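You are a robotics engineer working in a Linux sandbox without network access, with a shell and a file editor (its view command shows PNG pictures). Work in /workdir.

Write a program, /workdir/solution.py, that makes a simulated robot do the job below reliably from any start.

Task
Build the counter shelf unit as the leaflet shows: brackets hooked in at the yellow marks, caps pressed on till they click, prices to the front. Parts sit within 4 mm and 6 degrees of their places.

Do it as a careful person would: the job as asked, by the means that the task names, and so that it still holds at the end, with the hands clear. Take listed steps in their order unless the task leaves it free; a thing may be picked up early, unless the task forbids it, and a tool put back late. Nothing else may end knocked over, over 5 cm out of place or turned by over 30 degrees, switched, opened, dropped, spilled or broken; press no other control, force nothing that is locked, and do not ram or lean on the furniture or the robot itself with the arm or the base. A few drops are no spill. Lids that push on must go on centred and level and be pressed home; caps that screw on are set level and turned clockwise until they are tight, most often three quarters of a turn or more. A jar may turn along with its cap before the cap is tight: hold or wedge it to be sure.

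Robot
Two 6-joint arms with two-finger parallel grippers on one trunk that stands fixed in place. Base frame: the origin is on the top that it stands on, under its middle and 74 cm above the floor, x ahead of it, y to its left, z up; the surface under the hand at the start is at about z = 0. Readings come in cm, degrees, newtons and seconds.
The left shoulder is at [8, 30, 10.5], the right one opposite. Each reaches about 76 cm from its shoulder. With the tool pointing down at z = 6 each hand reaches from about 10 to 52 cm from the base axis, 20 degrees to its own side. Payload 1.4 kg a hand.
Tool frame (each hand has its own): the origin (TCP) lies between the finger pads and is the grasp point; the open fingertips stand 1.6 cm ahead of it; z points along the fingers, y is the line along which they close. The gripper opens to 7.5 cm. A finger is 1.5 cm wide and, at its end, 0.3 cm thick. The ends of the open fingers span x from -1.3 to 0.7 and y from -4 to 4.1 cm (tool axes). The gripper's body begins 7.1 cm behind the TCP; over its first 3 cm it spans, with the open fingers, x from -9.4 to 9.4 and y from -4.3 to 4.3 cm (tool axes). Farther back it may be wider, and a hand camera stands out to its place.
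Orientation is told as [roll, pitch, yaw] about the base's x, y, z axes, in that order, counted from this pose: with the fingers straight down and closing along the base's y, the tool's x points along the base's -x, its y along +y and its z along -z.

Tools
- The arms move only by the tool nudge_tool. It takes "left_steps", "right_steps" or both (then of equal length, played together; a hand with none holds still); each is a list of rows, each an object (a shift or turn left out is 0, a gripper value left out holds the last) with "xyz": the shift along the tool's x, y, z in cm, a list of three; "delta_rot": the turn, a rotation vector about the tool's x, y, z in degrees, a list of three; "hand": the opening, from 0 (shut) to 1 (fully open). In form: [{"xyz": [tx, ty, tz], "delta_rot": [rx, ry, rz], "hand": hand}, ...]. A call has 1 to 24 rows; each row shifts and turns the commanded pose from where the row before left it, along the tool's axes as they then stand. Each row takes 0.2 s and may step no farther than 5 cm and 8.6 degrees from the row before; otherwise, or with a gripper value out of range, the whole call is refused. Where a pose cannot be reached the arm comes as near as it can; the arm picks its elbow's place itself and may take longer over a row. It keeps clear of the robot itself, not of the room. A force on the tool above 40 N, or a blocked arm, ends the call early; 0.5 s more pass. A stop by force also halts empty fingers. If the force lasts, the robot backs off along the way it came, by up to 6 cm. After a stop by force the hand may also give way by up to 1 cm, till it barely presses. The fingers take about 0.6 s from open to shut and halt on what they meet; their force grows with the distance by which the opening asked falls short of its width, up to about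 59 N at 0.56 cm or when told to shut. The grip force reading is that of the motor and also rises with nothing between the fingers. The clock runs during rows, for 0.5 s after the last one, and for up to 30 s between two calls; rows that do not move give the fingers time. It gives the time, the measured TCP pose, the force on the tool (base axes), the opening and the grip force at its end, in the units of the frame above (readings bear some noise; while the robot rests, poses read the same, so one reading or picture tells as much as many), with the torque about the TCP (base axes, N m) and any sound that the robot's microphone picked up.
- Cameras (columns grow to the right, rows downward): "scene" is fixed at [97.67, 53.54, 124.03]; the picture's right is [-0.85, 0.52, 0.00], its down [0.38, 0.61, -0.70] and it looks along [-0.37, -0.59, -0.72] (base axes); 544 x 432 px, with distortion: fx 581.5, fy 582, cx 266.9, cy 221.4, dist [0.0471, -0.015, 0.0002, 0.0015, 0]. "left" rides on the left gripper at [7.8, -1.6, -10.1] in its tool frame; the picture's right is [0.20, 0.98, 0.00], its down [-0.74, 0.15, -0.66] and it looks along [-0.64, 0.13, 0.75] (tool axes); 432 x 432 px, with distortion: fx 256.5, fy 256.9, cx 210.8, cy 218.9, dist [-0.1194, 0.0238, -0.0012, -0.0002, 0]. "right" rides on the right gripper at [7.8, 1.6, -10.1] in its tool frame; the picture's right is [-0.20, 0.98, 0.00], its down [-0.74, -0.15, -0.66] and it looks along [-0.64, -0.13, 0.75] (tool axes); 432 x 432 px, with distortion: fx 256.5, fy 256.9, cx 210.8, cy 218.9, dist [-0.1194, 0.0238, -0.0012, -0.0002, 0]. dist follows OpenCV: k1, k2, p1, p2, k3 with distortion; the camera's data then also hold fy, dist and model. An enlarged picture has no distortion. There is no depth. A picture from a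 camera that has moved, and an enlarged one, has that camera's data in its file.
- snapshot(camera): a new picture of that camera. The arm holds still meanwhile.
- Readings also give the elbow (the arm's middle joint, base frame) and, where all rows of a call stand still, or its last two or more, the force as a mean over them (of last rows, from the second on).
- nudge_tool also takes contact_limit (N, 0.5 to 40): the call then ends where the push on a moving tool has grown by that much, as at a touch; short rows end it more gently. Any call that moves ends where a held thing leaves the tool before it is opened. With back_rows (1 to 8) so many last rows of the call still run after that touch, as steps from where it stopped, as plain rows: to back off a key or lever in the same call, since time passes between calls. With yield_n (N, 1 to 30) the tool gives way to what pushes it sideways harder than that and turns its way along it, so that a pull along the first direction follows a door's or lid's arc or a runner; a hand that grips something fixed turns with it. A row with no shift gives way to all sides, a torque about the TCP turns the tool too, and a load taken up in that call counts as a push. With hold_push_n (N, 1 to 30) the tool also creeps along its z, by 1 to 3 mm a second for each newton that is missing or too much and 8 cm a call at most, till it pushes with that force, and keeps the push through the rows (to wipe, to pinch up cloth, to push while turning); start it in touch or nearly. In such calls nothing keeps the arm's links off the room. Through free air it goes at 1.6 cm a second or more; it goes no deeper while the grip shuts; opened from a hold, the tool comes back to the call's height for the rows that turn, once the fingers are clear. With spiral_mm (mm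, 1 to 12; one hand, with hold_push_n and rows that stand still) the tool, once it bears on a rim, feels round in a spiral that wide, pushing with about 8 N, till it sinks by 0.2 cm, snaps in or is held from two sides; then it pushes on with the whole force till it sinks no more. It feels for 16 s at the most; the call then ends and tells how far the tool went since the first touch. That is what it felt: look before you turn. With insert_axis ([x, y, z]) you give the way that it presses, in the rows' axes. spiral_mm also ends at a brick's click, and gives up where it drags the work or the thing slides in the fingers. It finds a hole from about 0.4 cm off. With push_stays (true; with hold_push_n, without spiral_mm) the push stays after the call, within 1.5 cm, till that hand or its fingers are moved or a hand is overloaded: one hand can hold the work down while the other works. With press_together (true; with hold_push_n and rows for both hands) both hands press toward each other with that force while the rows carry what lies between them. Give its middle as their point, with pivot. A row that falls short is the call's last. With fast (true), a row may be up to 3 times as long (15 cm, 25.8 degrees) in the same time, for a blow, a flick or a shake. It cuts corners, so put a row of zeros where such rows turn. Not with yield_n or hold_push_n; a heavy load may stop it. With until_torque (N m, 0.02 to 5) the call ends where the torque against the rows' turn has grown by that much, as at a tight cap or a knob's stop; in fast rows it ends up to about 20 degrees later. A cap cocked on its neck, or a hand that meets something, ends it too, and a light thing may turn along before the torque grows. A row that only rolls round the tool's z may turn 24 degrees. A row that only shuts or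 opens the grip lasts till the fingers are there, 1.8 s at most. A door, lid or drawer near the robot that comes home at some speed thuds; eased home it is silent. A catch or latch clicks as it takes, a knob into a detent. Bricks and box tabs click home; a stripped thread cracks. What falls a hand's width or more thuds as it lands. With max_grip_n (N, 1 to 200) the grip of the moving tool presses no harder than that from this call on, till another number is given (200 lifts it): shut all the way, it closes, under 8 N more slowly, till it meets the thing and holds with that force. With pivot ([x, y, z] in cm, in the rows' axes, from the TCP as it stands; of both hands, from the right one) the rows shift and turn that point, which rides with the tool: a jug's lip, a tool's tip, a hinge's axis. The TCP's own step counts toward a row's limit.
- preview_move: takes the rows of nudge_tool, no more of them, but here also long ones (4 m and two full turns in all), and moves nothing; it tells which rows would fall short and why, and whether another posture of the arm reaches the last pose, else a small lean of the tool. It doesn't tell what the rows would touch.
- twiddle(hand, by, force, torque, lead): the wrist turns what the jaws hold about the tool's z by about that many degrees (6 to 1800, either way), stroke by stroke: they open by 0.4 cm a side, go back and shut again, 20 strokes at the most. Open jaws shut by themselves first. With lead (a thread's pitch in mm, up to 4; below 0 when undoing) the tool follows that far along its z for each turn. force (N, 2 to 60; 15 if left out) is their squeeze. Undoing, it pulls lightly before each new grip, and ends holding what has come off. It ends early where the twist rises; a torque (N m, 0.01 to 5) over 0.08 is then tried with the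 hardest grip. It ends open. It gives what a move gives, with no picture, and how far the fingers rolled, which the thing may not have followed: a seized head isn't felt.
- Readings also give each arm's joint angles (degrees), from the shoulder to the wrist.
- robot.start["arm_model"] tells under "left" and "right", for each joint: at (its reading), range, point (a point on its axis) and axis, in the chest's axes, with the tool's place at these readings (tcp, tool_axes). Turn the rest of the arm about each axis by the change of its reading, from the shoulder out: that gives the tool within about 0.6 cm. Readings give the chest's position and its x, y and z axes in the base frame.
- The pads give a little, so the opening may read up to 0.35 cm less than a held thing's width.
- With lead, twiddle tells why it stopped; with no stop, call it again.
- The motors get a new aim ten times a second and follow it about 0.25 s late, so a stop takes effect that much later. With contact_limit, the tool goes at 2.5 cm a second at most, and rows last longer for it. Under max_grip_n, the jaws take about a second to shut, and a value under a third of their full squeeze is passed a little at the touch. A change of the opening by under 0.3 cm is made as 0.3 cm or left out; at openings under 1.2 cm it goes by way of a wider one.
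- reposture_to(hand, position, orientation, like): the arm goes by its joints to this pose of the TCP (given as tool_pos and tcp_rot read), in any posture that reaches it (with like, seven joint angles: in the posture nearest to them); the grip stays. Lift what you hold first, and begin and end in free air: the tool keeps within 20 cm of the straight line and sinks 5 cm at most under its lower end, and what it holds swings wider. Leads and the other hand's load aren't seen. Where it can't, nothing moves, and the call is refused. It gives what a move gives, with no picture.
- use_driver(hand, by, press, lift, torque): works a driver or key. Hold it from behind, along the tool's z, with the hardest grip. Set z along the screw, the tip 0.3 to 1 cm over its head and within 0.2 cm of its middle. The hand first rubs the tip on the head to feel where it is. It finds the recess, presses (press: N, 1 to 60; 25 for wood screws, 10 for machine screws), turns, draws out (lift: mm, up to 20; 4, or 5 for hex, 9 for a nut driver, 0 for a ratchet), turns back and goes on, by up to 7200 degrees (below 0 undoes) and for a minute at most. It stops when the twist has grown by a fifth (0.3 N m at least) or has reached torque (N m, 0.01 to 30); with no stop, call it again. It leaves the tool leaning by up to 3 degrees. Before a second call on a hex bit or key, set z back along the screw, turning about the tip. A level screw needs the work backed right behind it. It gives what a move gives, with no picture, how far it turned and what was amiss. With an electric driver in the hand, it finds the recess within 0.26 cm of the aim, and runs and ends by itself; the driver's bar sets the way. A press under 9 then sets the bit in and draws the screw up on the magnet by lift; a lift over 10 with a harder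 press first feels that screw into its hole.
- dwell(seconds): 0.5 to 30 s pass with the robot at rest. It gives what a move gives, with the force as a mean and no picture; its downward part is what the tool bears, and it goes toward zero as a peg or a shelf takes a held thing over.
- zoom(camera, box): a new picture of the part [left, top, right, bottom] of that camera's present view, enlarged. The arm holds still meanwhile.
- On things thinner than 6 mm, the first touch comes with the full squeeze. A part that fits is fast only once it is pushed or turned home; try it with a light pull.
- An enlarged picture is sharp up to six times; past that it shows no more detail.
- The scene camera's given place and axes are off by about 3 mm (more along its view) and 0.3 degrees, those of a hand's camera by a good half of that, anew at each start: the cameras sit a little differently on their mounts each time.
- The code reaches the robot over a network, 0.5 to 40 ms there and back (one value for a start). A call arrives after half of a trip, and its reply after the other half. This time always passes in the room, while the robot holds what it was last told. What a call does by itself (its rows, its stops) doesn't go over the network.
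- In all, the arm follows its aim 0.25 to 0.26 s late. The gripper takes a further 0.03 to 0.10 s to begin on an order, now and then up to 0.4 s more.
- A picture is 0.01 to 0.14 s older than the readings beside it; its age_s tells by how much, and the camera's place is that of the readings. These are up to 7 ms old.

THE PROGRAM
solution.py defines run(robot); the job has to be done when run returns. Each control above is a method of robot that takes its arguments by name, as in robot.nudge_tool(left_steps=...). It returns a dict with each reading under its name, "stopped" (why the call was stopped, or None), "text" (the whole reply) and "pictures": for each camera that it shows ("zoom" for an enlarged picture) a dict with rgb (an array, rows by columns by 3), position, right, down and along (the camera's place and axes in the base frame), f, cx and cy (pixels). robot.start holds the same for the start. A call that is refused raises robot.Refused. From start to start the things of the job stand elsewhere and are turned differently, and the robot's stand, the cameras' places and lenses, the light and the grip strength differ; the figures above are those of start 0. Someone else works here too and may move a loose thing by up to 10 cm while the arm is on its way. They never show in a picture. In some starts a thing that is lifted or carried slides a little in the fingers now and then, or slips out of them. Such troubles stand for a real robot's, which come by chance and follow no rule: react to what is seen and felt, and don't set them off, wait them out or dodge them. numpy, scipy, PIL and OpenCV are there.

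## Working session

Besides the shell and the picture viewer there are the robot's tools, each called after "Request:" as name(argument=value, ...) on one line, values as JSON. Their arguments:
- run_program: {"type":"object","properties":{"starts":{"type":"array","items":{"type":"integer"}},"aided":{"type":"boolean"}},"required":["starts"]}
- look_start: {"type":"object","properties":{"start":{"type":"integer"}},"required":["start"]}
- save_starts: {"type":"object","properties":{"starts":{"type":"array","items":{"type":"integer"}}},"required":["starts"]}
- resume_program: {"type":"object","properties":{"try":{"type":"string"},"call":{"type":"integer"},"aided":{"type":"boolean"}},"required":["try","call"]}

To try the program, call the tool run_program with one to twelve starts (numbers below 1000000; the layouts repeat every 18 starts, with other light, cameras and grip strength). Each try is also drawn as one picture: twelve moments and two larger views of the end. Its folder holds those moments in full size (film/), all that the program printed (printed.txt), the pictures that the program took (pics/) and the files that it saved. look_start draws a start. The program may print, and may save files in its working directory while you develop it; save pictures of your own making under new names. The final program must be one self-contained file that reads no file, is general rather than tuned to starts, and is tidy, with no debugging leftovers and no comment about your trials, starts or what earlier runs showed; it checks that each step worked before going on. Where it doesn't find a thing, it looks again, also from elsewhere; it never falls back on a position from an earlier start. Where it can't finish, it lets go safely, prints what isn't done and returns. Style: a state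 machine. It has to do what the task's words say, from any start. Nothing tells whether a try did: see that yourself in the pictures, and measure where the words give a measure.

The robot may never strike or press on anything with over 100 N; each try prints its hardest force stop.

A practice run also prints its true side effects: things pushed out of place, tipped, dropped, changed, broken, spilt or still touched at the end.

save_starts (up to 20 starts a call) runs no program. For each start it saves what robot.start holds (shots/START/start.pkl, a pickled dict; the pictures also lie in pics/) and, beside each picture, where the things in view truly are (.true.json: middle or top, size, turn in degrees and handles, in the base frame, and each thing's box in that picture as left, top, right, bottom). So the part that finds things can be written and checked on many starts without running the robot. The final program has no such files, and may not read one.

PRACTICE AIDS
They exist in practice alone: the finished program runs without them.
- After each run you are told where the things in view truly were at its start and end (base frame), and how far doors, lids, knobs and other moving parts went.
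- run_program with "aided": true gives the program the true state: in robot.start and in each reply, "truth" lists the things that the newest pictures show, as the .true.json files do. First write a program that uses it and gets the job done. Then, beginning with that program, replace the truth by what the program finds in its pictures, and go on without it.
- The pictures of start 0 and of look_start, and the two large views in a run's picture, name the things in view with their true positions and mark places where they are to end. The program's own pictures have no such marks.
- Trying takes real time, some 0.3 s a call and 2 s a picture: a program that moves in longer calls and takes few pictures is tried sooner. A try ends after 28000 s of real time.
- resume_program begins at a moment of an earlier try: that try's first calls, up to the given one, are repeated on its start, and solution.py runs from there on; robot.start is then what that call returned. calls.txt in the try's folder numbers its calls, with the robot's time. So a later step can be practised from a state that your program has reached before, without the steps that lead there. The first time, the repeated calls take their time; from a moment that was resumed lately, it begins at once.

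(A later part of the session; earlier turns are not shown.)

```bash
cd /workdir && cat src/25_parts.py src/30_world.py src/20_shape.py
```

```text
def mirrored(outline):
    return [(s * a, b) for s in (-1, 1) for a, b in outline]


def base_shape():
    y, z, socket = (-13.46, 13.46), (0, 5.06), (-7.68, -4.72)
    ridge = [box((-8.48, socket[0]), y, z), box((socket[1], -4), y, z), box(socket, y, (0, 4.8))]
    ridge += [box(socket, span, z) for span in ((y[0], -12.59), (-9.41, 9.41), (12.59, y[1]))]
    plate = box((-4, 8.48), y, (0, 2.53))
    return Shape([plate] + ridge, blocks=[plate, box((-8.5, -4), y, z)])


def upright_shape():
    y, z = (-1.4, 1.4), (0, 26)
    spigot = np.r_[ring(0.445, 26), ring(0.445, 26.75), ring(0.3, 26.9)]
    marks = [(np.array([(1.3, s * a, h + b) for a, b in ((0.47, 0), (1.12, 0), (1.12, 1.88), (0.47, 1.88))]), np.eye(3)[0])
             for s in (-1, 1) for h in (6.56, 9.56, 18.56, 21.56)]
    return Shape([box((-0.56, 1.3), y, z), box((-1.3, -0.96), y, z), box((-0.96, -0.56), (-0.7, 0.7), z), spigot], marks,
                 [box((-1.3, 1.3), y, z), spigot])


def bracket_shape():
    y = (-0.15, 0.15)
    solids = [prism([(0, 0), (9, 0), (9, -1.54), (1.9, -5.2), (0, -5.2)], 1, y),
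              box((9, 11.06), y, (-1.54, 0)), box((10.58, 11.06), y, (0, 0.6))]
    for z in (0, -3):
        head = [(-0.39, 0), (-0.88, 0), (-1.03, -0.15), (-1.03, -1.17), (-0.85, -1.36), (-0.53, -1.36), (-0.39, -1.05)]
        solids += [box((-0.39, 0), y, (z - 0.66, z)), prism(np.add(head, (0, z)), 1, y)]
    return Shape(solids, blocks=[box((-1, 4), y, (-5.2, 0)), box((4, 7), y, (-3.8, 0)), box((7, 11), y, (-2, 0)), solids[2]])


def shelf_shape():
    plate = box((-5.1, 5.1), (-12.4, 12.4), (0, 0.24))
    lip = prism([(4.85, 0.24), (5.1, 0.24), (5.1, 2.3), (5.0, 2.45), (4.95, 2.45), (4.85, 2.3)], 1, (-12.15, 12.15))
    sides = [box((-5.1, 5.1), (s * 12.15, s * 12.4), (0.24, 2.44)) for s in (-1, 1)]
    ribs = [prism(mirrored([(10.67, 0), (10.67, -0.3), (10.2, -0.8)]), 0, (-4.57, -2.97)), box((3.02, 4.2), (-8.6, 8.6), (-0.8, 0))]
    return Shape([plate, lip, *sides, *ribs])


def tray_shape():
    solids = [box((-1.6, 11.56), (-13.24, 13.75), (0, 0.49)), box((9.57, 11.37), (-13.04, 2.95), (0.49, 4.2)),
              box((-0.8, 3.9), (-13.04, 2.95), (0.49, 1.1))]
    cheeks = [box((9.57, 11.37), 1.16 - 4.2 * k + s * np.array((0.24, 0.6)), (4.2, 5)) for k in range(4) for s in (-1, 1)]
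    return Shape(solids + cheeks, blocks=solids)


# Each part has its front towards x. The rack holds uprights, panels and rails, the tray brackets, the board shelves.
SHAPES = {
    'base': base_shape(),
    'upright': upright_shape(),
    'panel': Shape([prism(mirrored([(9.9, 0), (10.2, 0.3), (10.2, 6.7), (9.9, 7)]), 0, (-0.15, 0.15))]),
    'cap': Shape([np.r_[ring(1.47, 0), ring(1.47, 1.43)]]),
    'bracket': bracket_shape(),
    'shelf': shelf_shape(),
    'rail': Shape([box((-0.46, 0.46), (-11.79, 11.79), (-2.6, 0))]),
    'rack': Shape([box((-12.5, 12.5), (-10.53, 5.66), (0, 2)), box((-12.5, 12.5), (5.66, 10.68), (0, 4))]),
    'tray': tray_shape(),
    'board': Shape([box((-12.2, 12.2), (-12.95, 12.95), (0, 0.65))]),
    'leaflet': Shape([prism([(0, 0), (-15.1, 26.2), (-15.35, 26.05), (-0.3, 0)], 1, (-21.2, 21.2))],
                     blocks=[box((-20, -k), (-21.2, 21.2), (0, 1.75 * k + 1.75)) for k in range(15)]),
    'pole': Shape([box((-30, x), (-y, y), (0, z)) for x, y, z in ((5.5, 5.5, 5), (3.5, 4, 12), (1, 3, 18), (-1, 3, 90))]),
    'mount': Shape([box((-3.8, 3.8), (-10, 10), (0, 0.5))], blocks=[box((-3.8, 3.8), (-11, 11), (0, 6.5))]),
    'clutter': Shape([box((-15, 15), (0, 30), (0, 11))]),
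    'wall': Shape([box((-25, -19), (-150, 150), (0, 100)), box((-19, 13), (-150, 150), (74, 100))]),
}
WEIGHTS = {'upright': 2.0, 'panel': 0.5, 'cap': 0.1, 'bracket': 0.4, 'shelf': 1.0, 'rail': 0.3}  # newtons
HOMES = {'upright 1': ('rack', at(2, 8.28, 0.4)), 'upright 2': ('rack', at(-8, 8.28, 0.4)),
         **{f'panel {k + 1}': ('rack', at(0, -2.24 - 3.3 * k, 0.4) @ turn(2, 90)) for k in range(3)},
         **{f'rail {k + 1}': ('rack', at(0, 1.08 + 3.2 * k, 2.98) @ turn(2, 90)) for k in range(2)},
         **{f'bracket {k + 1}': ('tray', at(0, 1.16 - 4.2 * k, 5.8)) for k in range(4)},
         **{f'shelf {k + 1}': ('board', at(6.2 - 12.4 * k, 0, 1.45)) for k in range(2)}}


def kind_of(name):
    return name.split()[0]


def shape_of(name):
    return SHAPES[kind_of(name)]


# ---------------------------------------------------------------- what is known of the world

def spread(tilt, yaw, across, up):
    return np.array([tilt, tilt, yaw, across, across, up], float)


def body_twists(T):
    """How a body moves for a unit of each of its own six steps: turn (radians) and shift about the origin."""
    turns = np.radians(T[:3, :3].T)
    return np.block([[turns, np.cross(T[:3, 3], turns)], [np.zeros((3, 3)), T[:3, :3].T]]).T


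def bend_terms(q):
    """What the four middle joints' angles owe to bending under weight and to backlash, 6 x 8."""
    torques = weight_torques(Arm(at()).links(q))
    return np.c_[np.diag(torques)[:, 1:5], np.diag(np.tanh(torques / 0.05))[:, 1:5]]


BEND, BEND_SPREAD = np.array([[0.05, 0.04, 0.35, 0.4, 0.23, 0.2, 0.16, 0.14], [0.02, 0.03, 0.12, 0.15, 0.08, 0.08, 0.07, 0.06]])
ZEROS_SPREAD = np.array([0.8, 0.5, 0.5, 2.2, 2.2, 2.6])
PLAY = np.array([0.17, 0.15, 0.15, 0.25, 0.25, 0.3])


class World:
    """One Kalman filter over the things' poses, the cameras' mounts and the arms' joint errors.

    A pose's unknowns are a twist in its bearer's axes, so that what pictures cannot tell stays unknown as the estimates move.
    """

    def __init__(self):
        self.value, self.slot, self.parent = {}, {}, {}
        self.cov = np.zeros((0, 0))
        self.joints, self.opening = {}, {}

    def put(self, name, value, sigma, parent=None):
        """Take up a value, forgetting what was known of it."""
        if name not in self.slot:
            self.slot[name] = slice(len(self.cov), len(self.cov) + len(sigma))
            self.cov = np.pad(self.cov, (0, len(sigma)))
        slot = self.slot[name]
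        self.value[name], self.parent[name] = np.array(value, float), parent
        self.cov[slot], self.cov[:, slot] = 0, 0
        self.loosen(name, sigma)

    def loosen(self, name, sigma, about=None):
        """Add doubt, in the thing's own axes or in those of another pose."""
        root = np.diag(sigma)
        if self.value[name].ndim == 2:
            root = body_twists(self.value[name] if about is None else inv(self.pose(self.parent[name])) @ about) @ root
        self.cov[self.slot[name], self.slot[name]] += root @ root.T

    def loosen_together(self, names, sigma):
        """Add one common doubt to several poses that nothing bears."""
        root = np.zeros((len(self.cov), 6))
        for name in names:
            root[self.slot[name]] = body_twists(at()) * sigma
        self.cov += root @ root.T

    def observe(self, name, point, sigma):
        """Take up that the origin of a pose lies at this point, as its bearer now stands."""
        T, twists = self.frame(name)
        twists -= self.frame(self.parent.get(name))[1]
        slopes = twists[3:] + np.cross(twists[:3].T, T[:3, 3]).T
        gain = self.cov @ slopes.T @ inv(slopes @ self.cov @ slopes.T + sigma ** 2 * np.eye(3))
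        self.shift(gain @ (point - T[:3, 3]))
        self.cov = self.cov - gain @ slopes @ self.cov

    def fade(self, name, keep, sigma):
        """Let a zero-mean unknown keep only that share of its value."""
        slot = self.slot[name]
        self.value[name] = self.value[name] * keep
        self.cov[slot] *= keep
        self.cov[:, slot] *= keep
        self.loosen(name, sigma * np.sqrt(1 - keep ** 2))

    def swap(self, first, second):
        for table in (self.value, self.slot, self.parent):
            table[first], table[second] = table[second], table[first]

    def shift(self, step):
        for name, value in self.value.items():
            own = step[self.slot[name]]
            self.value[name] = value @ screw(np.linalg.solve(body_twists(value), own)) if value.ndim == 2 else value + own

    def things(self):
        return [name for name in self.value if kind_of(name) in SHAPES]

    def riders(self, bearer):
        """All that a hand or a thing bears."""
        return [rider for name in self.things() if self.parent[name] == bearer for rider in [name] + self.riders(name)]

    def arm(self, hand):
        return Arm(self.value[hand + ' foot'], self.value[hand + ' zeros'])

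    def give(self, hand, read):
        """By how much the joints bend and wobble at these readings."""
        return bend_terms(read) @ self.value[hand + ' bend'] + self.value[hand + ' play']

    def posture(self, hand):
        return self.joints[hand] + self.give(hand, self.joints[hand])

    def frame(self, name):
        """The pose of a thing, tool or camera, and its twist for a unit of each unknown."""
        if name is None:
            return np.eye(4), np.zeros((6, len(self.cov)))
        if name in SIDE:
            poses, twists = self.arm(name).links(self.posture(name)), self.frame(name + ' foot')[1]
            twists[:, self.slot[name + ' play']] = twists[:, self.slot[name + ' zeros']] = joint_twists(poses)
            twists[:, self.slot[name + ' bend']] = joint_twists(poses) @ bend_terms(self.joints[name])
            return poses[6], twists
        T, twists = self.frame(self.parent[name])
        twists[:, self.slot[name]] = body_twists(T) / np.diag(body_twists(at()))
        return T @ self.value[name], twists

    def pose(self, name):
        if name in SIDE:
            return self.arm(name).tool(self.posture(name))
        return np.eye(4) if name is None else self.pose(self.parent[name]) @ self.value[name]

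    def balls(self, hand):
        """Centres and radii of the balls that fill an arm."""
        return place_balls(arm_balls(hand, self.opening[hand]), self.arm(hand).links(self.posture(hand)))

    def hidden(self, eye, points):
        """Which points a thing or an arm hides from the eye."""
        hidden = np.zeros(len(points), bool)
        for name in self.things():
            back = inv(self.pose(name))
            hidden[~hidden] = shape_of(name).hides(carry(back, eye), carry(back, points[~hidden]))
        for hand in self.joints:
            centres, radii = self.balls(hand)
            apart = norm(centres - eye) > 6
            centres, radii, rays = centres[apart] - eye, 1.15 * radii[apart], points[~hidden] - eye
            along = unit(rays) @ centres.T
            hit = (norm(centres) ** 2 - along ** 2 < radii ** 2) & (along > 0) & (along < norm(rays)[:, None])
            hidden[~hidden] = hit.any(1)
        return hidden


# ---------------------------------------------------------------- shapes of things

def box(x, y, z):
    return np.array(list(itertools.product(x, y, z)), float)


def prism(outline, axis, span):
    """A convex outline drawn out along an axis."""
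    return np.concatenate([np.insert(np.array(outline, float), axis, v, axis=1) for v in span])


def ring(radius, z, count=24):
    a = np.arange(count) * 2 * np.pi / count
    return np.c_[radius * np.cos(a), radius * np.sin(a), np.full(count, z)]


class Shape:
    """A union of convex solids, with points along its outer edges and round its painted marks."""
    STEP = 0.1

    def __init__(self, solids, marks=(), blocks=None):
        self.corners = np.concatenate(solids)
        self.low, self.high = self.corners.min(0), self.corners.max(0)
        self.middle = (self.low + self.high) / 2
        self.bounds = box(*zip(self.low, self.high))
        self.blocks = [(s.min(0), s.max(0)) for s in blocks or solids]
        self.extent = box(*zip(np.min(self.blocks, (0, 1)), np.max(self.blocks, (0, 1))))
        self.planes = [np.unique(ConvexHull(s).equations.round(5), axis=0) for s in solids]
        edges = [edge for s, planes in zip(solids, self.planes) for edge in self.edges_of(s, planes)]
        edges += [(a, b, face, face) for outline, face in marks for a, b in zip(outline, np.roll(outline, 1, 0))]
        rows = []
        for number, (a, b, first, second) in enumerate(edges):
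            count = max(int(norm(b - a) / self.STEP), 1)
            k = np.arange(count)
            rows.append(np.c_[a + np.outer((k + 0.5) / count, b - a), np.tile(np.r_[unit(b - a), first, second, number], (count, 1)),
                              k - count // 2, (np.minimum(k, count - 1 - k) + 0.5) * norm(b - a) / count])
        rows = np.concatenate(rows)
        points, first, second = rows[:, :3], rows[:, 6:9], rows[:, 9:12]
        blunt = (first * second).sum(1)[:, None]
        buried = np.zeros(len(rows), bool)
        for face, other in ((first, second), (second, first)):
            buried |= self.contains(points + 0.03 * unit(other - blunt * face) - 0.002 * face)
        rows = rows[~buried | (blunt[:, 0] > 0.9999)]
        self.points, self.tangents, self.faces = rows[:, :3], rows[:, 3:6], rows[:, 6:12].reshape(-1, 2, 3)
        self.edge, self.rank, self.inset = rows[:, 12].astype(int), rows[:, 13].astype(int), rows[:, 14]
        blunt = (self.faces[:, 0] * self.faces[:, 1]).sum(1)
        self.rounded = (blunt > 0.85) & (blunt < 0.9999)
        self.outward = unit(self.faces.sum(1))

    @staticmethod
    def edges_of(corners, planes):
        on = np.abs(corners @ planes[:, :3].T + planes[:, 3]) < 1e-3
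        for i, j in zip(*np.nonzero(np.triu(on.astype(int) @ on.T, 1) == 2)):
            yield (corners[i], corners[j], *planes[on[i] & on[j], :3])

    def contains(self, points):
        return np.any([(points @ p[:, :3].T + p[:, 3]).max(1) < 1e-4 for p in self.planes], axis=0)

    def distance(self, points):
        """How far points lie outside the shape's blocks."""
        outs = [np.maximum(low - points, points - high) for low, high in self.blocks]
        return np.min([norm(out.clip(0)) + out.max(-1).clip(None, 0) for out in outs], axis=0)

    def hides(self, eye, points):
        """Which of the points this shape hides from the eye (all in the shape's own axes)."""
        rays = points - eye + 1e-9
        a, b = (self.low - eye) / rays, (self.high - eye) / rays
        near = np.flatnonzero(np.minimum(a, b).max(1).clip(0) < np.maximum(a, b).min(1).clip(None, 1))
        hidden = np.zeros(len(points), bool)
        for planes in self.planes:
            if not len(near):
                break
            slope = rays[near] @ planes[:, :3].T + 1e-12
            t = -(planes[:, :3] @ eye + planes[:, 3]) / slope
            hit = np.where(slope < 0, t, 0).max(1) < np.where(slope > 0, t, 1).min(1)
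            hidden[near[hit]] = True
            near = near[~hit]
        return hidden

    def facing(self, eye):
        """Edge points on the eye's side; of rounded surfaces, only those on the outline."""
        front = np.einsum('nkc,nc->nk', self.faces, eye - self.points) > 0
        return np.where(self.rounded, front[:, 0] != front[:, 1], front.any(1))
```

```bash
cd /workdir && cat sol lg lr tr v && cat dev/har.py dev/ck.py dev/ed.py && ls runs | tail -30
```

```text
#!/bin/bash
# usage: sol 'options' ['extra code']
cat > /workdir/solution.py <<F
import sys;sys.path.insert(0,'/workdir/dev')
from har import *
$2
def run(robot):
    sys.stdout=open('log.txt','w',1)
    go(robot,$1)
F
#!/bin/bash
# usage: lg [run]  prints the log
d=$(ls -d /workdir/runs/${1}* | tail -1); echo $d; cut -c1-220 $d/log.txt
#!/bin/bash
# usage: lr run from to [width]
./lg $1 | awk -v a=$2 -v b=$3 '/^== /{n=$2} n>=a && n<b' | tr -d "[]'" | sed 's/  */ /g' | cut -c1-${4:-140}
#!/bin/bash
# usage: tr run  prints troubles
for d in /workdir/runs/${1}*; do echo "## $(basename $d)"; awk '/^==/{s=$2" "$4" "$5} /^[a-zA-Z]/||/^  !/||/search/{ if(!/search/||s!~/^0 /) if (!/heard: snap/) print s": "$0}' $d/log.txt | tr -d "[]'" | cut -c1-${3:-170} | head -n ${2:-25}; done
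#!/usr/bin/env python
import sys,glob
sys.path.insert(0,'/workdir/dev')
from PIL import Image
import numpy as np
d=glob.glob('/workdir/runs/%s*'%sys.argv[1])[0];ims=[]
for a in sys.argv[2:]:
    f=sorted(glob.glob(f'{d}/v{int(a):03d}*.jpg'))[0] if a.isdigit() else sorted(glob.glob(f'{d}/{a}*'))[0]
    ims.append(Image.open(f).convert('RGB'))
x=y=h=0;pos=[]
for i in ims:
    if x and x+i.width>1750: x=0;y+=h;h=0
    pos.append((x,y));x+=i.width;h=max(h,i.height)
W=Image.new('RGB',(max(p[0]+i.width for p,i in zip(pos,ims)),y+h))
for p,i in zip(pos,ims): W.paste(i,p)
s=min(1,(1.1e6/W.width/W.height)**.5);W.resize((int(W.width*s),int(W.height*s)),Image.LANCZOS).save('/workdir/tmp/a.png')
# development harness: logging, checkpoints, resume
import lib
from aid import *
import traceback
OPT=dict(truth=False,stop=lambda job,state:False,fits=True,moves=True,recover=True)
class Count:
    def __init__(s,robot,n): s.__dict__.update(robot=robot,n=n,truth={})
    def __getattr__(s,k):
        f=getattr(s.robot,k)
        if k in('start','Refused'): return f
        def g(**kw):
            s.n+=1;r=f(**kw)
            if k in('zoom','snapshot'):
                t=r.get('truth') or [];s.truth[s.n]=s.__dict__['last']=t if isinstance(t,list) else t.get('things',[])
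            extra=[l[:200] for l in r['text'].split('\n') if l and 'joints allow' not in l and 'stop' not in l[:8] and not l.startswith(('time_s','left_','right_','chest','truth','picture'))] if k not in('zoom','snapshot') else []
            if r['stopped'] or extra: print('  !',s.n,r['stopped'],extra)
            return r
        return g
J=[None]
def f2(v): return ' '.join('%.2f'%x for x in np.ravel(v))
SAID={}
def terr(w,truth):
    E={}
    for t in truth:
        N=[n for n in w.things() if kind_of(n)==KIND.get(t['name'])]
        if N and 'centre' in t:
            D={n:carry(w.pose(n),MID[kind_of(n)])-t['centre'] for n in N};n=min(D,key=lambda n:norm(D[n]))
            if n not in E or norm(D[n])>norm(E[n][0]): E[n]=D[n],t
    return E
def audit(s,truth,name=None):
    for n,(e,t) in terr(s.world,truth).items():
        if norm(e)>(.5 if n==name else .8) and norm(e-SAID.get(n,0))>.5: print('Truth',s.robot.n,n,'in '+str(s.world.parent[n]),'off by',e.round(1),'at',t['centre'],'tilt',t.get('tilt'));SAID[n]=e
        elif norm(e)<.4: SAID.pop(n,None)
def patch():
    fit0,rec0=lib.fit,lib.recognise;S=[]
    def fit(*a,**k): S.append(fit0(*a,**k));return S[-1]
    fs=lambda:' '.join('%.0f/%.0f'%tuple(100*x) if x[1] else '%.0f'%(100*x[0]) for x in S)
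    def recognise(w,views,names,*a,**kw):
        S.clear();w0=copy.deepcopy(w);who=names[0] if len(names)==1 else views[0].camera;before=w.pose(who);ok=rec0(w,views,names,*a,**kw);n=J[0].robot.n
        if OPT.get('quiet') or not S: return ok
        if len(names)==1 or S and ((len(S)>1 and S[0][0]) or 0<S[0][0]<.8) or OPT.get('all'): print('  see',n,who,fs(),'moved '+f2(unscrew(inv(before)@w.pose(who))) if ok else 'FAILED')
        if OPT['fits'] and (len(names)==1 or n<45): tile([overlay(w,v,kit(w),1.3) for v in views],3,'v%03d.jpg'%n)
        return ok
    lib.fit,lib.recognise=fit,recognise
    g0=Rig.glide
    def glide(s,hand,T,*a,**kw):
        r=g0(s,hand,T,*a,**kw);E=s.world.pose(hand)
        if OPT['moves'] and sys._getframe(1).f_code.co_name not in OPT.get('mute',('settle','slide','back_up','let_go','advance','seat')): print('   gl',s.robot.n,sys._getframe(1).f_code.co_name,hand[0],'err',f2((E-T)[:3,3]),'|',f2(T[:3,:3]@unscrew(inv(T)@E)[:3]),'F',wrench(s,hand)[:3].round(),'' if kw.get('push') is None else kw['push'][3:].round(1))
        if sys._getframe(1).f_code.co_name in('advance','seat'): show(s,sys._getframe(1).f_code.co_name[:3])
        return r
    f0=Hands.feel
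    def feel(s,n,g,d,F,W): f0(s,n,g,d,F,W);show(s,'w%.2f'%W)
    Hands.feel=feel
    def show(s,lab):
            n=s.todo[0];print('   ',lab,s.robot.n,'F%.1f'%norm(s.push.get(s.world.parent[n],np.zeros(6))[3:]),'part',f2(unscrew(inv(way_of(s.world,n)[-1])@s.world.pose(n))[[3,4,5]]),'|',' '.join('%.1f'%x for x in unscrew(inv(way_of(s.world,n)[-1])@s.world.pose(n))[:3]))
    Rig.glide=glide
    l0=Eyes.look
    def look(s,name,cameras,points=None,size=1.):
        n=s.robot.n;w=copy.deepcopy(s.world);w.cov=w.cov.astype(np.float32);t=time.process_time()
        try: l0(s,name,cameras,points,size)
        finally: audit(s,[t for k in range(n+1,s.robot.n+1) for t in s.robot.truth.get(k,[])],name);pickle.dump(dict(w=w,name=name,cameras=cameras,size=size,n=n,truth=[s.robot.truth.pop(k,None) for k in range(n+1,s.robot.n+1)],state=sys._getframe(1).f_code.co_name,cpu=time.process_time()-t),open('l%04d.pkl'%n,'wb'))
    Eyes.look=look
    k0=Eyes.take_stock
    def take_stock(s):
        k0(s);audit(s,s.robot.last)
        if s.stage=='calibrate' and s.robot.last:
            E=terr(s.world,s.robot.last);e=np.array([x[0] for x in E.values()]);print('  cal',e.mean(0).round(2),'worst',list(E)[norm(e).argmax()],norm(e).max().round(2))
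            for h in SIDE: print('  cal',h,s.world.value[h+' zeros'].round(1),unscrew(inv(RECKONED[h].foot)@s.world.value[h+' foot']).round(1))
    Eyes.take_stock=take_stock
    p0=Rig.grip
    def grip(s,hand,o):
        p0(s,hand,o)
        if o==0: print('  grip',s.robot.n,hand,s.world.opening[hand],s.reply[hand+'_grasp_force'])
    Rig.grip=grip
    s0=Eyes.search
    def search(s,cam,members,*a):
        S.clear();r=s0(s,cam,members,*a);n=next(iter(members));print('  search',s.robot.n,cam,n,fs()[:60],xyy(s.world.pose(n)) if r else 'NONE');return r
    Eyes.search=search
    r0=Hands.reach
    def reach(s,hand,name,grasp,*a,**k):
        G=GRASPS[kind_of(name)];print('  reach',hand,name,G.rows[np.abs(G.poses-grasp).sum((1,2)).argmin()],s.world.arm(hand).posture(s.world.pose(name)@grasp).round());return r0(s,hand,name,grasp,*a,**k)
    Hands.reach=reach
def key(reply): return 'st_%.1f_%s.pkl'%(reply['time_s'],'_'.join('%.0f'%v for v in reply['right_tool_pos']))
def go(robot,**opt):
    OPT.update(opt);patch()
    if robot.start['time_s']>0:
        f=glob.glob('/workdir/runs/%s/**/c%d_*.pkl'%OPT['resume'],recursive=True);f=sorted(f,key=lambda x:int(x.split('_')[-2]))[OPT.get('nth',-1)]
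        job=Job.__new__(Job);d,name,n=pickle.load(open(f,'rb'));job.__dict__.update(d);job.robot=Count(robot,n);state=getattr(job,OPT.get('state',name))
        print('resumed',f,robot.start['time_s'],job.reply['time_s']);job.take(robot.start)
    else:
        job=Job(Count(robot,0));state=job.survey
        if OPT['truth']: Job.find_kit=lambda s:from_truth(s.world,which(robot))
    J[0]=job;k=0;seen=[]
    if 'first' in OPT: OPT['first'](job)
    while state:
        k+=1;print('==',job.robot.n,state.__name__,job.todo[:1],'t%.0f cpu%.0f'%(job.reply['time_s'],time.process_time()),flush=True)
        d={a:b for a,b in job.__dict__.items() if a!='robot'};d['reply']={a:b for a,b in job.reply.items() if a!='pictures'}
        for v in job.lens.values(): v.rgb=v.image=None
        pickle.dump((d,state.__name__,job.robot.n),open('c%d_%d_%s.pkl'%(job.robot.n,k,state.__name__.replace('_','')),'wb'))
        seen.append((state.__name__,len(job.todo)))
        if OPT['stop'](job,state.__name__): break
        try: state=job.attempt(state) if OPT['recover'] else state()
        except Exception: print('FAILED',[(f.name,f.lineno) for f in traceback.extract_tb(sys.exc_info()[2])][1:],repr(sys.exc_info()[1]));break
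    print('END',job.todo,job.faults)
    if 'last' in OPT: OPT['last'](job)
import sys
from aid import *
def ck(run,call,nth=-1):
    f=sorted(glob.glob(f'/workdir/runs/{run}*/c{call}_*.pkl'),key=lambda x:int(x.split('_')[-2]))[nth]
    job=Job.__new__(Job);job.__dict__.update(pickle.load(open(f,'rb'))[0]);upgrade(job.world);return job
import glob
def sub(mod,*pairs):
    f=glob.glob(f'/workdir/src/{mod}*')[0] if mod[0].isdigit() else '/workdir/'+mod
    s=open(f).read()
    for a,b in zip(pairs[::2],pairs[1::2]):
        if isinstance(a,tuple):
            i=s.index(a[0]);j=s.index(a[1],i+1) if a[1] else len(s);s=s[:i]+b+s[j:]
        else:
            assert s.count(a)==1,(s.count(a),a);s=s.replace(a,b)
    open(f,'w').write(s)
055_start100
055_start101
055_start104
055_start107
055_start109
055_start111
056_start112
056_start113
056_start114
056_start115
056_start116
056_start117
056_start118
056_start119
056_start120
056_start121
056_start122
056_start127
057_start128
057_start129
057_start131
057_start133
057_start134
057_start135
057_start138
057_start140
057_start141
057_start142
057_start143
057_start144
```

```bash
cd /workdir && cat src/00_head.py | head -100; sed -n 1,108p src/10_arm.py
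```

```text
"""Builds the counter shelf unit: uprights, back panels, caps, then brackets, shelf and price rail twice."""
import collections
import contextlib
import copy
import itertools

import cv2
import numpy as np
from scipy.ndimage import grey_erosion
from scipy.spatial import ConvexHull
from scipy.spatial.distance import cdist
from scipy.spatial.transform import Rotation

RNG = np.random.default_rng(1)


# ---------------------------------------------------------------- geometry (cm, degrees, 4 x 4 poses)

def at(x=0.0, y=0.0, z=0.0):
    T = np.eye(4)
    T[:3, 3] = x, y, z
    return T


def turn(axis, degrees):
    """Turn about axis 0, 1 or 2; an array of angles gives an array of poses."""
    a = np.radians(degrees)
    i, j = (axis + 1) % 3, (axis + 2) % 3
    T = np.zeros(np.shape(a) + (4, 4))
    T[..., 3, 3] = T[..., axis, axis] = 1
    T[..., i, i] = T[..., j, j] = np.cos(a)
    T[..., j, i], T[..., i, j] = np.sin(a), -np.sin(a)
    return T


def screw(step):
    """The pose of a six-vector: rotation vector, then shift."""
    T = at(*step[3:])
    T[:3, :3] = cv2.Rodrigues(np.radians(np.array(step[:3], float)))[0]
    return T


def unscrew(T):
    return np.r_[Rotation.from_matrix(T[:3, :3]).as_rotvec(degrees=True), T[:3, 3]]


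def inv(T):
    return np.linalg.inv(T)


def carry(T, points):
    """Points given in the pose T, seen from outside."""
    return np.asarray(points, float) @ T[:3, :3].T + T[:3, 3]


def norm(v):
    return np.sqrt(np.sum(np.square(v), axis=-1))


def unit(v):
    return v / np.maximum(norm(v), 1e-9)[..., None]


def yaw_of(T):
    return np.degrees(np.arctan2(T[1, 0], T[0, 0]))


def flat(T, z=0.0):
    return at(T[0, 3], T[1, 3], z) @ turn(2, yaw_of(T))


def between(A, B, share):
    return A @ screw(share * unscrew(inv(A) @ B))


def random_turns(count):
    poses = np.tile(np.eye(4), (count, 1, 1))
    poses[:, :3, :3] = Rotation.from_quat(RNG.normal(size=(count, 4))).as_matrix()
    return poses


def axes_pose(position, x, y, z):
    u, _, v = np.linalg.svd(np.array([x, y, z], float).T)
    T = at(*position)
    T[:3, :3] = u @ v
    return T


DOWN = turn(1, 180)
UP = np.array([0, 0, 1.0])


# ---------------------------------------------------------------- the arms

SIDE = {'right': -1, 'left': 1}
OTHER = {'right': 'left', 'left': 'right'}
AXES = (2, 1, 1, 1, 0, 2)
LINKS = (at(), at(2), at(z=26.4), at(-6, 0, 24.5), at(z=7.4), at())
TCP = at(4.4, 0, 16.63)
LOW = np.array([-148, -88, 22, -88, -88, -118.0])
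HIGH = np.array([148, 118, 175, 88, 88, 118.0])
MASSES = ((1, 1.3, (0, 0, 13)), (2, 0.95, (-5, 0, 12)), (3, 0.46, (-5, 0, 6)), (4, 0.37, (0, 0, 0)), (5, 0.7, (0, 0, 7)))
HAND_CAMERA = {hand: axes_pose((7.77, -1.61 * s, -10.1), (0.2029 * s, 0.9792, 0), (-0.7385, 0.153 * s, -0.6567),
                               (-0.643, 0.1332 * s, 0.7542)) for hand, s in SIDE.items()}


class Arm:
    """An arm's chain of links, from the pose of its foot and the angles at which its joints read zero."""

    def __init__(self, foot, zeros=0.0):
        self.foot, self.zeros = foot, zeros

    def links(self, q):
        """Poses of the six links and of the tool, for one posture or an array of them."""
        poses, T, angles = [], self.foot, q + self.zeros
        for i in range(6):
            T = T @ LINKS[i] @ turn(AXES[i], angles[..., i])
            poses.append(T)
        return poses + [T @ TCP]

    def tool(self, q):
        return self.links(q)[6]

    def posture(self, T):
        """Joint angles for tool poses. What is too far away gets an elbow angle beyond its limit."""
        T = inv(self.foot) @ T @ inv(TCP)
        swing = np.arctan2(T[..., 1, 3], T[..., 0, 3])
        R = turn(2, -np.degrees(swing)) @ T
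        pitch = (np.arctan2(R[..., 0, 2], R[..., 2, 2]) + np.pi / 4) % (2 * np.pi) - np.pi / 4
        out, up = R[..., 0, 3] - 2 - 7.4 * np.sin(pitch), R[..., 2, 3] - 7.4 * np.cos(pitch)
        upper, fore = 26.4, np.hypot(6, 24.5)
        bend = np.arccos(np.clip((out ** 2 + up ** 2 - upper ** 2 - fore ** 2) / (2 * upper * fore), -1, 1))
        shoulder = np.arctan2(out, up) - np.arctan2(fore * np.sin(bend), upper + fore * np.cos(bend))
        elbow = bend + np.arctan2(6, 24.5)
        wrist = pitch - shoulder - elbow, np.arcsin(np.clip(-R[..., 1, 2], -1, 1)), np.arctan2(R[..., 1, 0], R[..., 1, 1])
        return np.degrees(np.stack([swing, shoulder, elbow, *wrist], -1)) - self.zeros


RECKONED = {hand: Arm(at(6, 30 * side, 10.5)) for hand, side in SIDE.items()}  # the arms as the robot takes them to be


def joint_margin(q):
    """Degrees left to the nearest joint limit; a wrist close to the first joint's axis or a straight elbow leaves fewer."""
    a, b, c = np.moveaxis(np.radians(np.cumsum(q[..., 1:4], -1)), -1, 0)
    out = 2 + 26.4 * np.sin(a) + 24.5 * np.sin(b) - 6 * np.cos(b) + 7.4 * np.sin(c)
    return np.minimum.reduce([np.minimum(q - LOW, HIGH - q).min(-1), 3 * (out - 2.5), (q[..., 2] - LOW[2]) / 3])


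def joint_twists(poses):
    """How the tool moves for a degree of each joint: turn (radians) and shift about the origin, 6 x 6."""
    axes = np.array([poses[i][:3, AXES[i]] for i in range(6)])
    points = np.array([poses[i][:3, 3] for i in range(6)])
    return np.radians(np.c_[axes, np.cross(points, axes)].T)


def weight_torques(poses):
    """Torque of the arm's own weight about each joint, N m."""
    torques = np.zeros(6)
    for link, mass, centre in MASSES:
        x = carry(poses[link], centre)
        for i in range(link + 1):
            lever, axis = x - poses[i][:3, 3], poses[i][:3, AXES[i]]
            torques[i] += 0.0981 * mass * (lever[0] * axis[1] - lever[1] * axis[0])
    return torques


def beads(a, b, radius, count):
    return np.c_[np.linspace(a, b, count), np.full(count, radius)]


FINGER = np.r_[[(0.3, 0.15, 1.3, 0.35), (-0.25, 0.15, 1.3, 0.35), (0.3, 0.3, 0.5, 0.42), (-0.75, 0.3, 0.5, 0.42)],
               beads((0.2, 0.45, -0.5), (-1.4, 0.45, -0.5), 0.55, 3), beads((0, 0.7, -1.8), (-2.2, 0.7, -1.8), 0.75, 3),
               beads((-0.2, 1.1, -3.6), (-3.7, 1.1, -3.6), 1.05, 3), beads((-0.4, 1.5, -5.6), (-8.4, 1.5, -6.3), 1.25, 5)]


def arm_balls(hand, opening):
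    """Balls (centre, radius) that fill each link, and the gripper at this opening; the fingers' come last."""
    side = -SIDE[hand]
    gripper = [beads((-1, 0.3 * side, -11.7), (6.3, 1.3 * side, -11.2), 0.8, 7), [(8.4, 1.7 * side, -10.9, 1.55), (-8.6, 0, -9.6, 1.6)]]
    gripper += [beads((x, -3.4, -7.6), (x, 3.4, -7.6), 1.35, 4) for x in (-8.4, -5.7, -3, -0.4)]
    gripper += [(FINGER + (0, opening / 2, 0, 0)) * (1, s, 1, 1) for s in (-1, 1)]
    return {1: np.r_[[(0, 0, 0, 4.6)], beads((0, 0, 5), (0, 0, 21), 3.2, 7), beads((0, -1, 26.4), (0, 1, 26.4), 3.8, 2)],
            2: np.r_[beads((-3.5, 0, 0.5), (-6.5, 0, 1.5), 3.7, 2), beads((-6, 0, 5), (-6, 0, 20), 3.0, 7),
                     beads((-6, -1, 24.5), (-6, 1, 24.5), 3.4, 2)],
            3: np.r_[[(0, 0, 2.5, 3.3), (-3.5, 0, 3.5, 2.5)], beads((-4.5, 0, 7.4), (-7.2, 0, 7.4), 3.3, 2)],
            4: beads((0, 0, -0.5), (0, 0, 6), 3.1, 4),
            6: np.concatenate(gripper)}


def hand_balls(hand, opening):
    """Balls that fill the wrist and the gripper, in the tool's axes."""
    return np.r_[beads((-4.4, 0, -10), (-4.4, 0, -17), 3.1, 4), arm_balls(hand, opening)[6]]


def place_balls(balls, poses):
    """Centres and radii of the balls of all links, for one posture or an array of them."""
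    centres = [b[:, :3] @ np.swapaxes(poses[k][..., :3, :3], -1, -2) + poses[k][..., None, :3, 3] for k, b in balls.items()]
    return np.concatenate(centres, -2), np.concatenate([b[:, 3] for b in balls.values()])
```

```bash
cd /workdir && ./tr 057 12 150 | head -120; cat dev/aid.py | head -60
```

```text
## 057_start128
89 upright 1:   ! 101 None left hand out of reach, approached as far as the arm can: row 3 (row 3: the arm would meet the other arm; short by 0.5 cm a
89 upright 1: move_base: the left arm stopped: out of reach
108 upright 1:   ! 123 stopped in row 6 (left hand): the arm was blocked; the commanded pose is now the measured one 
108 upright 1: move_base: the left arm stopped: stopped in row 6 (left hand): the arm was blocked; the commanded pose is now the measured one
124 upright 1:   search 132 scene base 96 98 (26.7 -26.6 2.2)
132 upright 1:   ! 153 None "left hand out of reach, approached as far as the arm can: row 3 (row 3: the arm would meet the robots body; short by 0.5 
132 upright 1: move_base: the left arm stopped: out of reach
154 upright 1:   search 161 scene base 99 99 (22.5 -5.5 0.0)
343 panel 1: pick: the right hand did not get the panel 1
471 panel 2:   ! 473 None heard: thud
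1083 rail 2: pick: the left hand did not get the rail 2
1102 rail 2: pick: the left hand did not get the rail 2
## 057_start129
119 upright 1:   ! 146 None "left hand out of reach, approached as far as the arm can: row 2 (row 2: the arm would meet the robots body; short by 0.9 
119 upright 1: move_base: the left arm stopped: out of reach
147 upright 1:   search 154 scene base 98 98 (22.6 -3.0 -2.1)
169 upright 1:   ! 204 None "right hand out of reach, approached as far as the arm can: row 1 (row 1: the arm would meet the robots body; short by 1.0
169 upright 1: back_up: the right arm stopped: out of reach
205 upright 1:   search 217 scene base 100 99 (15.7 -0.4 -3.8)
441 panel 2: offer: the panel 2 has shifted in the hand
486 panel 2: offer: the panel 2 has shifted in the hand
534 panel 2: offer: the panel 2 has shifted in the hand
580 panel 2: END panel 2, panel 3, cap 1, cap 2, bracket 1, bracket 2, shelf 1, rail 1, bracket 3, bracket 4, shelf 2, rail 2 
## 057_start131
137 upright 1:   ! 163 None "left hand out of reach, approached as far as the arm can: row 2 (row 2: the arm would meet the robots body; short by 0.5 
137 upright 1: move_base: the left arm stopped: out of reach
1134 rail 2: pick: the right hand did not get the rail 2
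1156 rail 2: pick: the right hand did not get the rail 2
1267  t1831: END  
## 057_start133
95 upright 1:   ! 114 stopped in row 6 (left hand): the arm was blocked; the commanded pose is now the measured one 
95 upright 1: move_base: the left arm stopped: stopped in row 6 (left hand): the arm was blocked; the commanded pose is now the measured one
115 upright 1:   search 123 scene base 95 98 (24.3 -27.0 0.4)
123 upright 1:   ! 147 None "left hand out of reach, approached as far as the arm can: row 3 (row 3: the arm would meet the robots body; short by 1.0 
123 upright 1: move_base: the left arm stopped: out of reach
148 upright 1:   search 155 scene base 94 98 (22.2 -1.8 -0.8)
743 bracket 2: Truth 756 bracket 2 in right off by  0.5  0.2 -0.4 at 40.5, 18.8, 13.2 tilt 41
1143 rail 2: pick: the left hand did not get the rail 2
1158 rail 2:   search 1165 scene rack 98 98 (46.7 -4.0 4.2)
1165 rail 2: pick: the left hand did not get the rail 2
1185 rail 2: pick: the left hand did not get the rail 2
1198 rail 2:   search 1205 scene rack 99 98 (46.8 -4.3 4.0)
## 057_start134
358 panel 1: enter: the panel 1 does not go in
1190  t1727: END  the rack is not back in its place
## 057_start135
26 upright 1: Truth 67 cap 1 in None off by -0.2 -0.5 -0.7 at 43.9, -10.5, 1.3 tilt 0
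463 cap 1: Truth 471 cap 2 in None off by -0.2 -0.4 -0.6 at 43.9, -10.5, 1.3 tilt 0
556 bracket 1:   search 560 scene board 94 97 54 (36.6 -50.5 90.1)
1006 rail 2: pick: the left hand did not get the rail 2
1020 rail 2:   search 1028 scene rack 89 98 42 (47.1 5.0 2.4)
1028 rail 2: pick: the left hand did not get the rail 2
1045 rail 2: pick: the left hand did not get the rail 2
1055 rail 2:   search 1063 scene rack 90 97 46 (47.3 4.8 2.3)
1139  t1686: END  
## 057_start138
30 upright 1: Truth 71 cap 2 in None off by  0.2 -0.8  0.6 at 42.9, -30.0, 1.3 tilt 0
98 upright 1:   ! 106 None left hand out of reach, approached as far as the arm can: row 1 (row 1: the arm would meet the other arm; short by 0.3 cm a
98 upright 1: move_base: the left arm stopped: out of reach
107 upright 1:   ! 109 None left hand out of reach, approached as far as the arm can: row 1 (row 1: the arm would meet the other arm; short by 1.7 cm 
107 upright 1: recover: the left arm stopped: out of reach
115 upright 1:   ! 122 None left hand out of reach, approached as far as the arm can: row 1 (row 1: the arm would meet the other arm; short by 0.4 cm 
115 upright 1: move_base: the left arm stopped: out of reach
380 upright 2: Truth 383 shelf 2 in board off by  2.  -5.1 -0.1 at 31.5, -71.7, 2.3 tilt 0
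380 upright 2: Truth 383 shelf 1 in board off by  0.4 -5.2 -0.1 at 31.5, -59.3, 2.3 tilt 0
380 upright 2: Truth 383 cap 1 in None off by  1.5  0.3 -0.1 at 38.9, -25.5, 1.3 tilt 0
383 panel 1:   search 388 scene board 96 99 76 85 (31.6 -65.5 89.9)
383 panel 1:   search 390 scene cap 1 96 98 (38.9 -25.3 127.0)
## 057_start140
1023 rail 2: pick: the left hand did not get the rail 2
1045 rail 2: pick: the left hand did not get the rail 2
1143  t1664: END  
## 057_start141
349 panel 2: offer: the panel 2 has shifted in the hand
1141  t1699: END  
## 057_start142
93 upright 1:   ! 117 None "left hand out of reach, approached as far as the arm can: row 3 (row 3: the arm would meet the robots body; short by 0.4 c
93 upright 1: move_base: the left arm stopped: out of reach
118 upright 1:   search 125 scene base 98 92 (22.2 -1.1 -0.6)
392 panel 2: offer: the panel 2 has shifted in the hand
486 panel 3:   search 491 scene board 96 94 77 77 (36.6 -60.6 90.0)
1101 rail 2:   ! 1118 stopped in row 6 (left hand): the held thing left the tool; the commanded pose is now the measured one 
1101 rail 2: pick: the left arm stopped: stopped in row 6 (left hand): the held thing left the tool; the commanded pose is now the measured one
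1119 rail 2:   search 1128 scene rack 91 98 60 47 (47.0 -4.9 2.8)
1119 rail 2: Truth 1128 rail 2 in None off by  0.2 -0.1  3.1 at 46.8, -0.6, 1.7 tilt 0
1119 rail 2:   search 1136 scene rail 2 98 0 56 24 54 23 0 28 NONE
1119 rail 2:   search 1146 scene rail 2 99 0 71 29 55 29 28 0 (44.7 6.6 93.0)
1146 rail 2:   search 1155 scene rail 2 98 0 58 18 54 22 0 0 NONE
## 057_start143
90 upright 1:   ! 101 None "right hand out of reach, approached as far as the arm can: row 3 (row 3: the arm would meet the robots body; short by 0.9 
90 upright 1: move_base: the right arm stopped: out of reach
102 upright 1:   search 109 scene base 97 99 (26.8 -35.9 2.8)
137 upright 1:   ! 155 None "left hand out of reach, approached as far as the arm can: row 4 (row 4: the arm would meet the robots body; short by 1.5 
137 upright 1: move_base: the left arm stopped: out of reach
156 upright 1:   search 163 scene base 99 97 (22.1 -1.3 -1.6)
385 panel 2:   search 390 scene board 95 96 79 96 (36.7 -65.5 90.1)
1125  t1614: END  
## 057_start144
89 upright 1:   ! 121 None "left hand out of reach, approached as far as the arm can: row 1 (row 1: the arm would meet the robots body; short by 0.5 c
89 upright 1: move_base: the left arm stopped: out of reach
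324 panel 1: offer: the panel 1 has shifted in the hand
349 panel 1: bring: the panel 1 is not where it was thought to be
370 panel 1: offer: the panel 1 has shifted in the hand
626 cap 2: Truth 635 cap 2 in None off by  0.1 -5.1 -0.  at 52.5, -26.4, 1.3 tilt 0
626 cap 2: pick: the cap 2 is not where it was thought to be
635 cap 2:   search 640 scene cap 2 96 98 (52.5 -26.2 -36.7)
635 cap 2:   search 642 scene cap 2 95 98 (52.5 -26.2 168.0)
833 shelf 1:   ! 848 stopped in row 8 (right hand): the held thing left the tool; the commanded pose is now the measured one 
833 shelf 1: pick: the right arm stopped: stopped in row 8 (right hand): the held thing left the tool; the commanded pose is now the measured one
849 shelf 1:   search 857 scene shelf 1 94 71 74 (40.6 -58.2 89.0)
# development only: a world from the true places
from lib import *
KIND={'shelf unit base':'base','slotted upright':'upright','back panel':'panel','shelf bracket':'bracket','small shelf':'shelf','price rail':'rail','post cap':'cap'}
def truth_things(start):
    out=[]
    for c in ('scene','left','right'):
        for t in json.load(open(f'/workdir/shots/{start%18}/pics/000_{c}.true.json'))['things']:
            if t['name'] in KIND and not any(u['centre']==t['centre'] for u in out): out.append(t)
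    return out
LEAF=[(-1.7,1.9,-1.6),(0,.7,-.5),(-3.3,-1.9,-.7),(1.4,-.5,-.1),(1,-.8,-1.1),(1.1,-1.8,-.2),(-1,2,-3.5),(-1.1,.3,1.2),(3.2,-.6,-1),(1.1,-1.6,1.4),(-2.5,2,-1.9),(-1.3,.6,.3),(-2.6,2.5,4),(-3.1,1.9,-6.7),(-1,-1.1,-2.6),(-1.6,2.9,2.5),(-3,.4,-.5),(-4.3,-1.9,-5.4)]
def from_truth(w,start):
    T={}
    for t in truth_things(start): T.setdefault(KIND[t['name']],[]).append(at(*t['centre'][:2])@turn(2,t['yaw']-90))
    for k in T: T[k].sort(key=lambda M:-M[1,3])
    w.put('base',T['base'][0],spread(0,.3,.05,0))
    w.put('rack',T['panel'][-1]@turn(2,-90)@at(0,9),spread(0,.3,.1,0))
    w.put('tray',T['bracket'][-1]@at(-5,11.35),spread(0,.3,.1,0))
    w.put('board',T['shelf'][0]@at(-6.2),spread(0,.3,.1,0))
    for n,(par,H) in HOMES.items(): w.put(n,H,spread(1,.3,.05,.02),par)
    for k,M in enumerate((T.get('cap',[])*2)[:2]): w.put(f'cap {k+1}',M@at(z=.5),spread(0,0,.1,0))
    K=w.pose('rack')@at(-8.7,-26.6);K=at(*K[:2,3])
    for n,M in dict(leaflet=K@at(-9.5,-36)@at(*LEAF[start%18][:2])@turn(2,LEAF[start%18][2]),pole=at(),clutter=K@at(10,62),wall=at(),**{'mount '+h:flat(RECKONED[h].foot) for h in SIDE}).items(): w.put(n,M,np.zeros(6))
MID={'base':(0,0,2.55),'upright':(0,0,13.5),'panel':(0,0,3.5),'cap':(0,0,0.8),'bracket':(5,0,-2.3),'shelf':(0,0,0.8),'rail':(0,0,-1.3),'rack':(0,.07,2)}
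KIND['panel and post holder']='rack'
def upgrade(w):
    for h in SIDE:
        if h+' foot' not in w.value:
            w.put(h+' foot',RECKONED[h].foot,np.zeros(6));e=w.value.pop(h+' error');s=w.slot.pop(h+' error').start
            w.value[h+' zeros'],w.value[h+' bend']=e[:6],e[6:];w.slot[h+' zeros'],w.slot[h+' bend']=slice(s,s+6),slice(s+6,s+14)
    return w
def kit(w): return [n for n in w.things() if kind_of(n) not in ('leaflet','pole','clutter','wall','mount')]
def lookq(rig,h,space,tgt,dist,rng,n=3000,margin=7,clear=4):
    d=unit(rng.normal(size=(n,3)));d[:,2]=np.abs(d[:,2]);eye=tgt+d*dist
    x=unit(np.cross(d,rng.normal(size=(n,3))));T=np.tile(np.eye(4),(n,1,1));T[:,:3,0]=x;T[:,:3,2]=-d;T[:,:3,1]=np.cross(-d,x);T[:,:3,3]=eye
    q=posture(T@turn(0,-20)@inv(HAND_CAMERA[h]),h);q=q[joint_margin(q)>margin][:200]
    if len(q): q=q[space.clearance(q,clear)>=clear]
    return q
def which(robot):
    p=robot.start['pictures']['scene']['position']
    return min(range(18),key=lambda s:norm(p-pickle.load(open(f'/workdir/shots/{s}/start.pkl','rb'))['pictures']['scene']['position']))
def world(st):
    s=pickle.load(open(f'/workdir/shots/{st}/start.pkl','rb'));w=Rig(type('R',(),{'start':s})).world;from_truth(w,st);return w
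def poly(name,T):
    s=shape_of(name);return carry(T,[(s.low[0],s.low[1],0),(s.high[0],s.low[1],0),(s.high[0],s.high[1],0),(s.low[0],s.high[1],0)])[:,:2]
def draw(w,name='',s=3,way=()):
    im=np.full((75*s,120*s,3),255,np.uint8)
    px=lambda P:np.c_[(25-P[:,1])*s,(65-P[:,0])*s].astype(np.int32)
    for T in way: cv2.polylines(im,[px(poly('base',T))],True,(200,200,255),1,cv2.LINE_AA)
    for n in w.things():
        if n not in('wall','clutter'): cv2.polylines(im,[px(poly(n,w.pose(n)))],True,(0,0,200) if n=='base' else (0,0,0),1,cv2.LINE_AA)
    cv2.fillPoly(im,[px(carry(w.pose('base'),[(-7.5,-12.4,0),(-4.9,-12.4,0),(-4.9,12.4,0),(-7.5,12.4,0)]))],(0,0,200));cv2.putText(im,name,(5,15),0,.45,(200,0,0))
    return im
def xyy(T): return '(%.1f %.1f %.1f)'%(T[0,3],T[1,3],yaw_of(T))
def wrench(rig,h): return np.r_[rig.reply[h+'_contact_force'],rig.reply[h+'_ft_torque']]
def why(w,h,T,opening,ignore=()):
    s=Space(w,h,opening,ignore,alone=True);q=s.arm.posture(T);c,r=place_balls(s.balls,s.arm.links(q))
    lab=[(k,tuple(b[:3].round(1).tolist())) for k,B in s.balls.items() for b in B]
    o=sorted((round(float((d:=shape_of(n).distance(carry(inv(w.pose(n)),c))-r).min()),2),n,lab[d.argmin()]) for n in w.things() if n not in ignore and w.parent[n]!=h)
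    return q.round(),round(float(joint_margin(q))),o[:2]
def built(st,upto,site=None):
```

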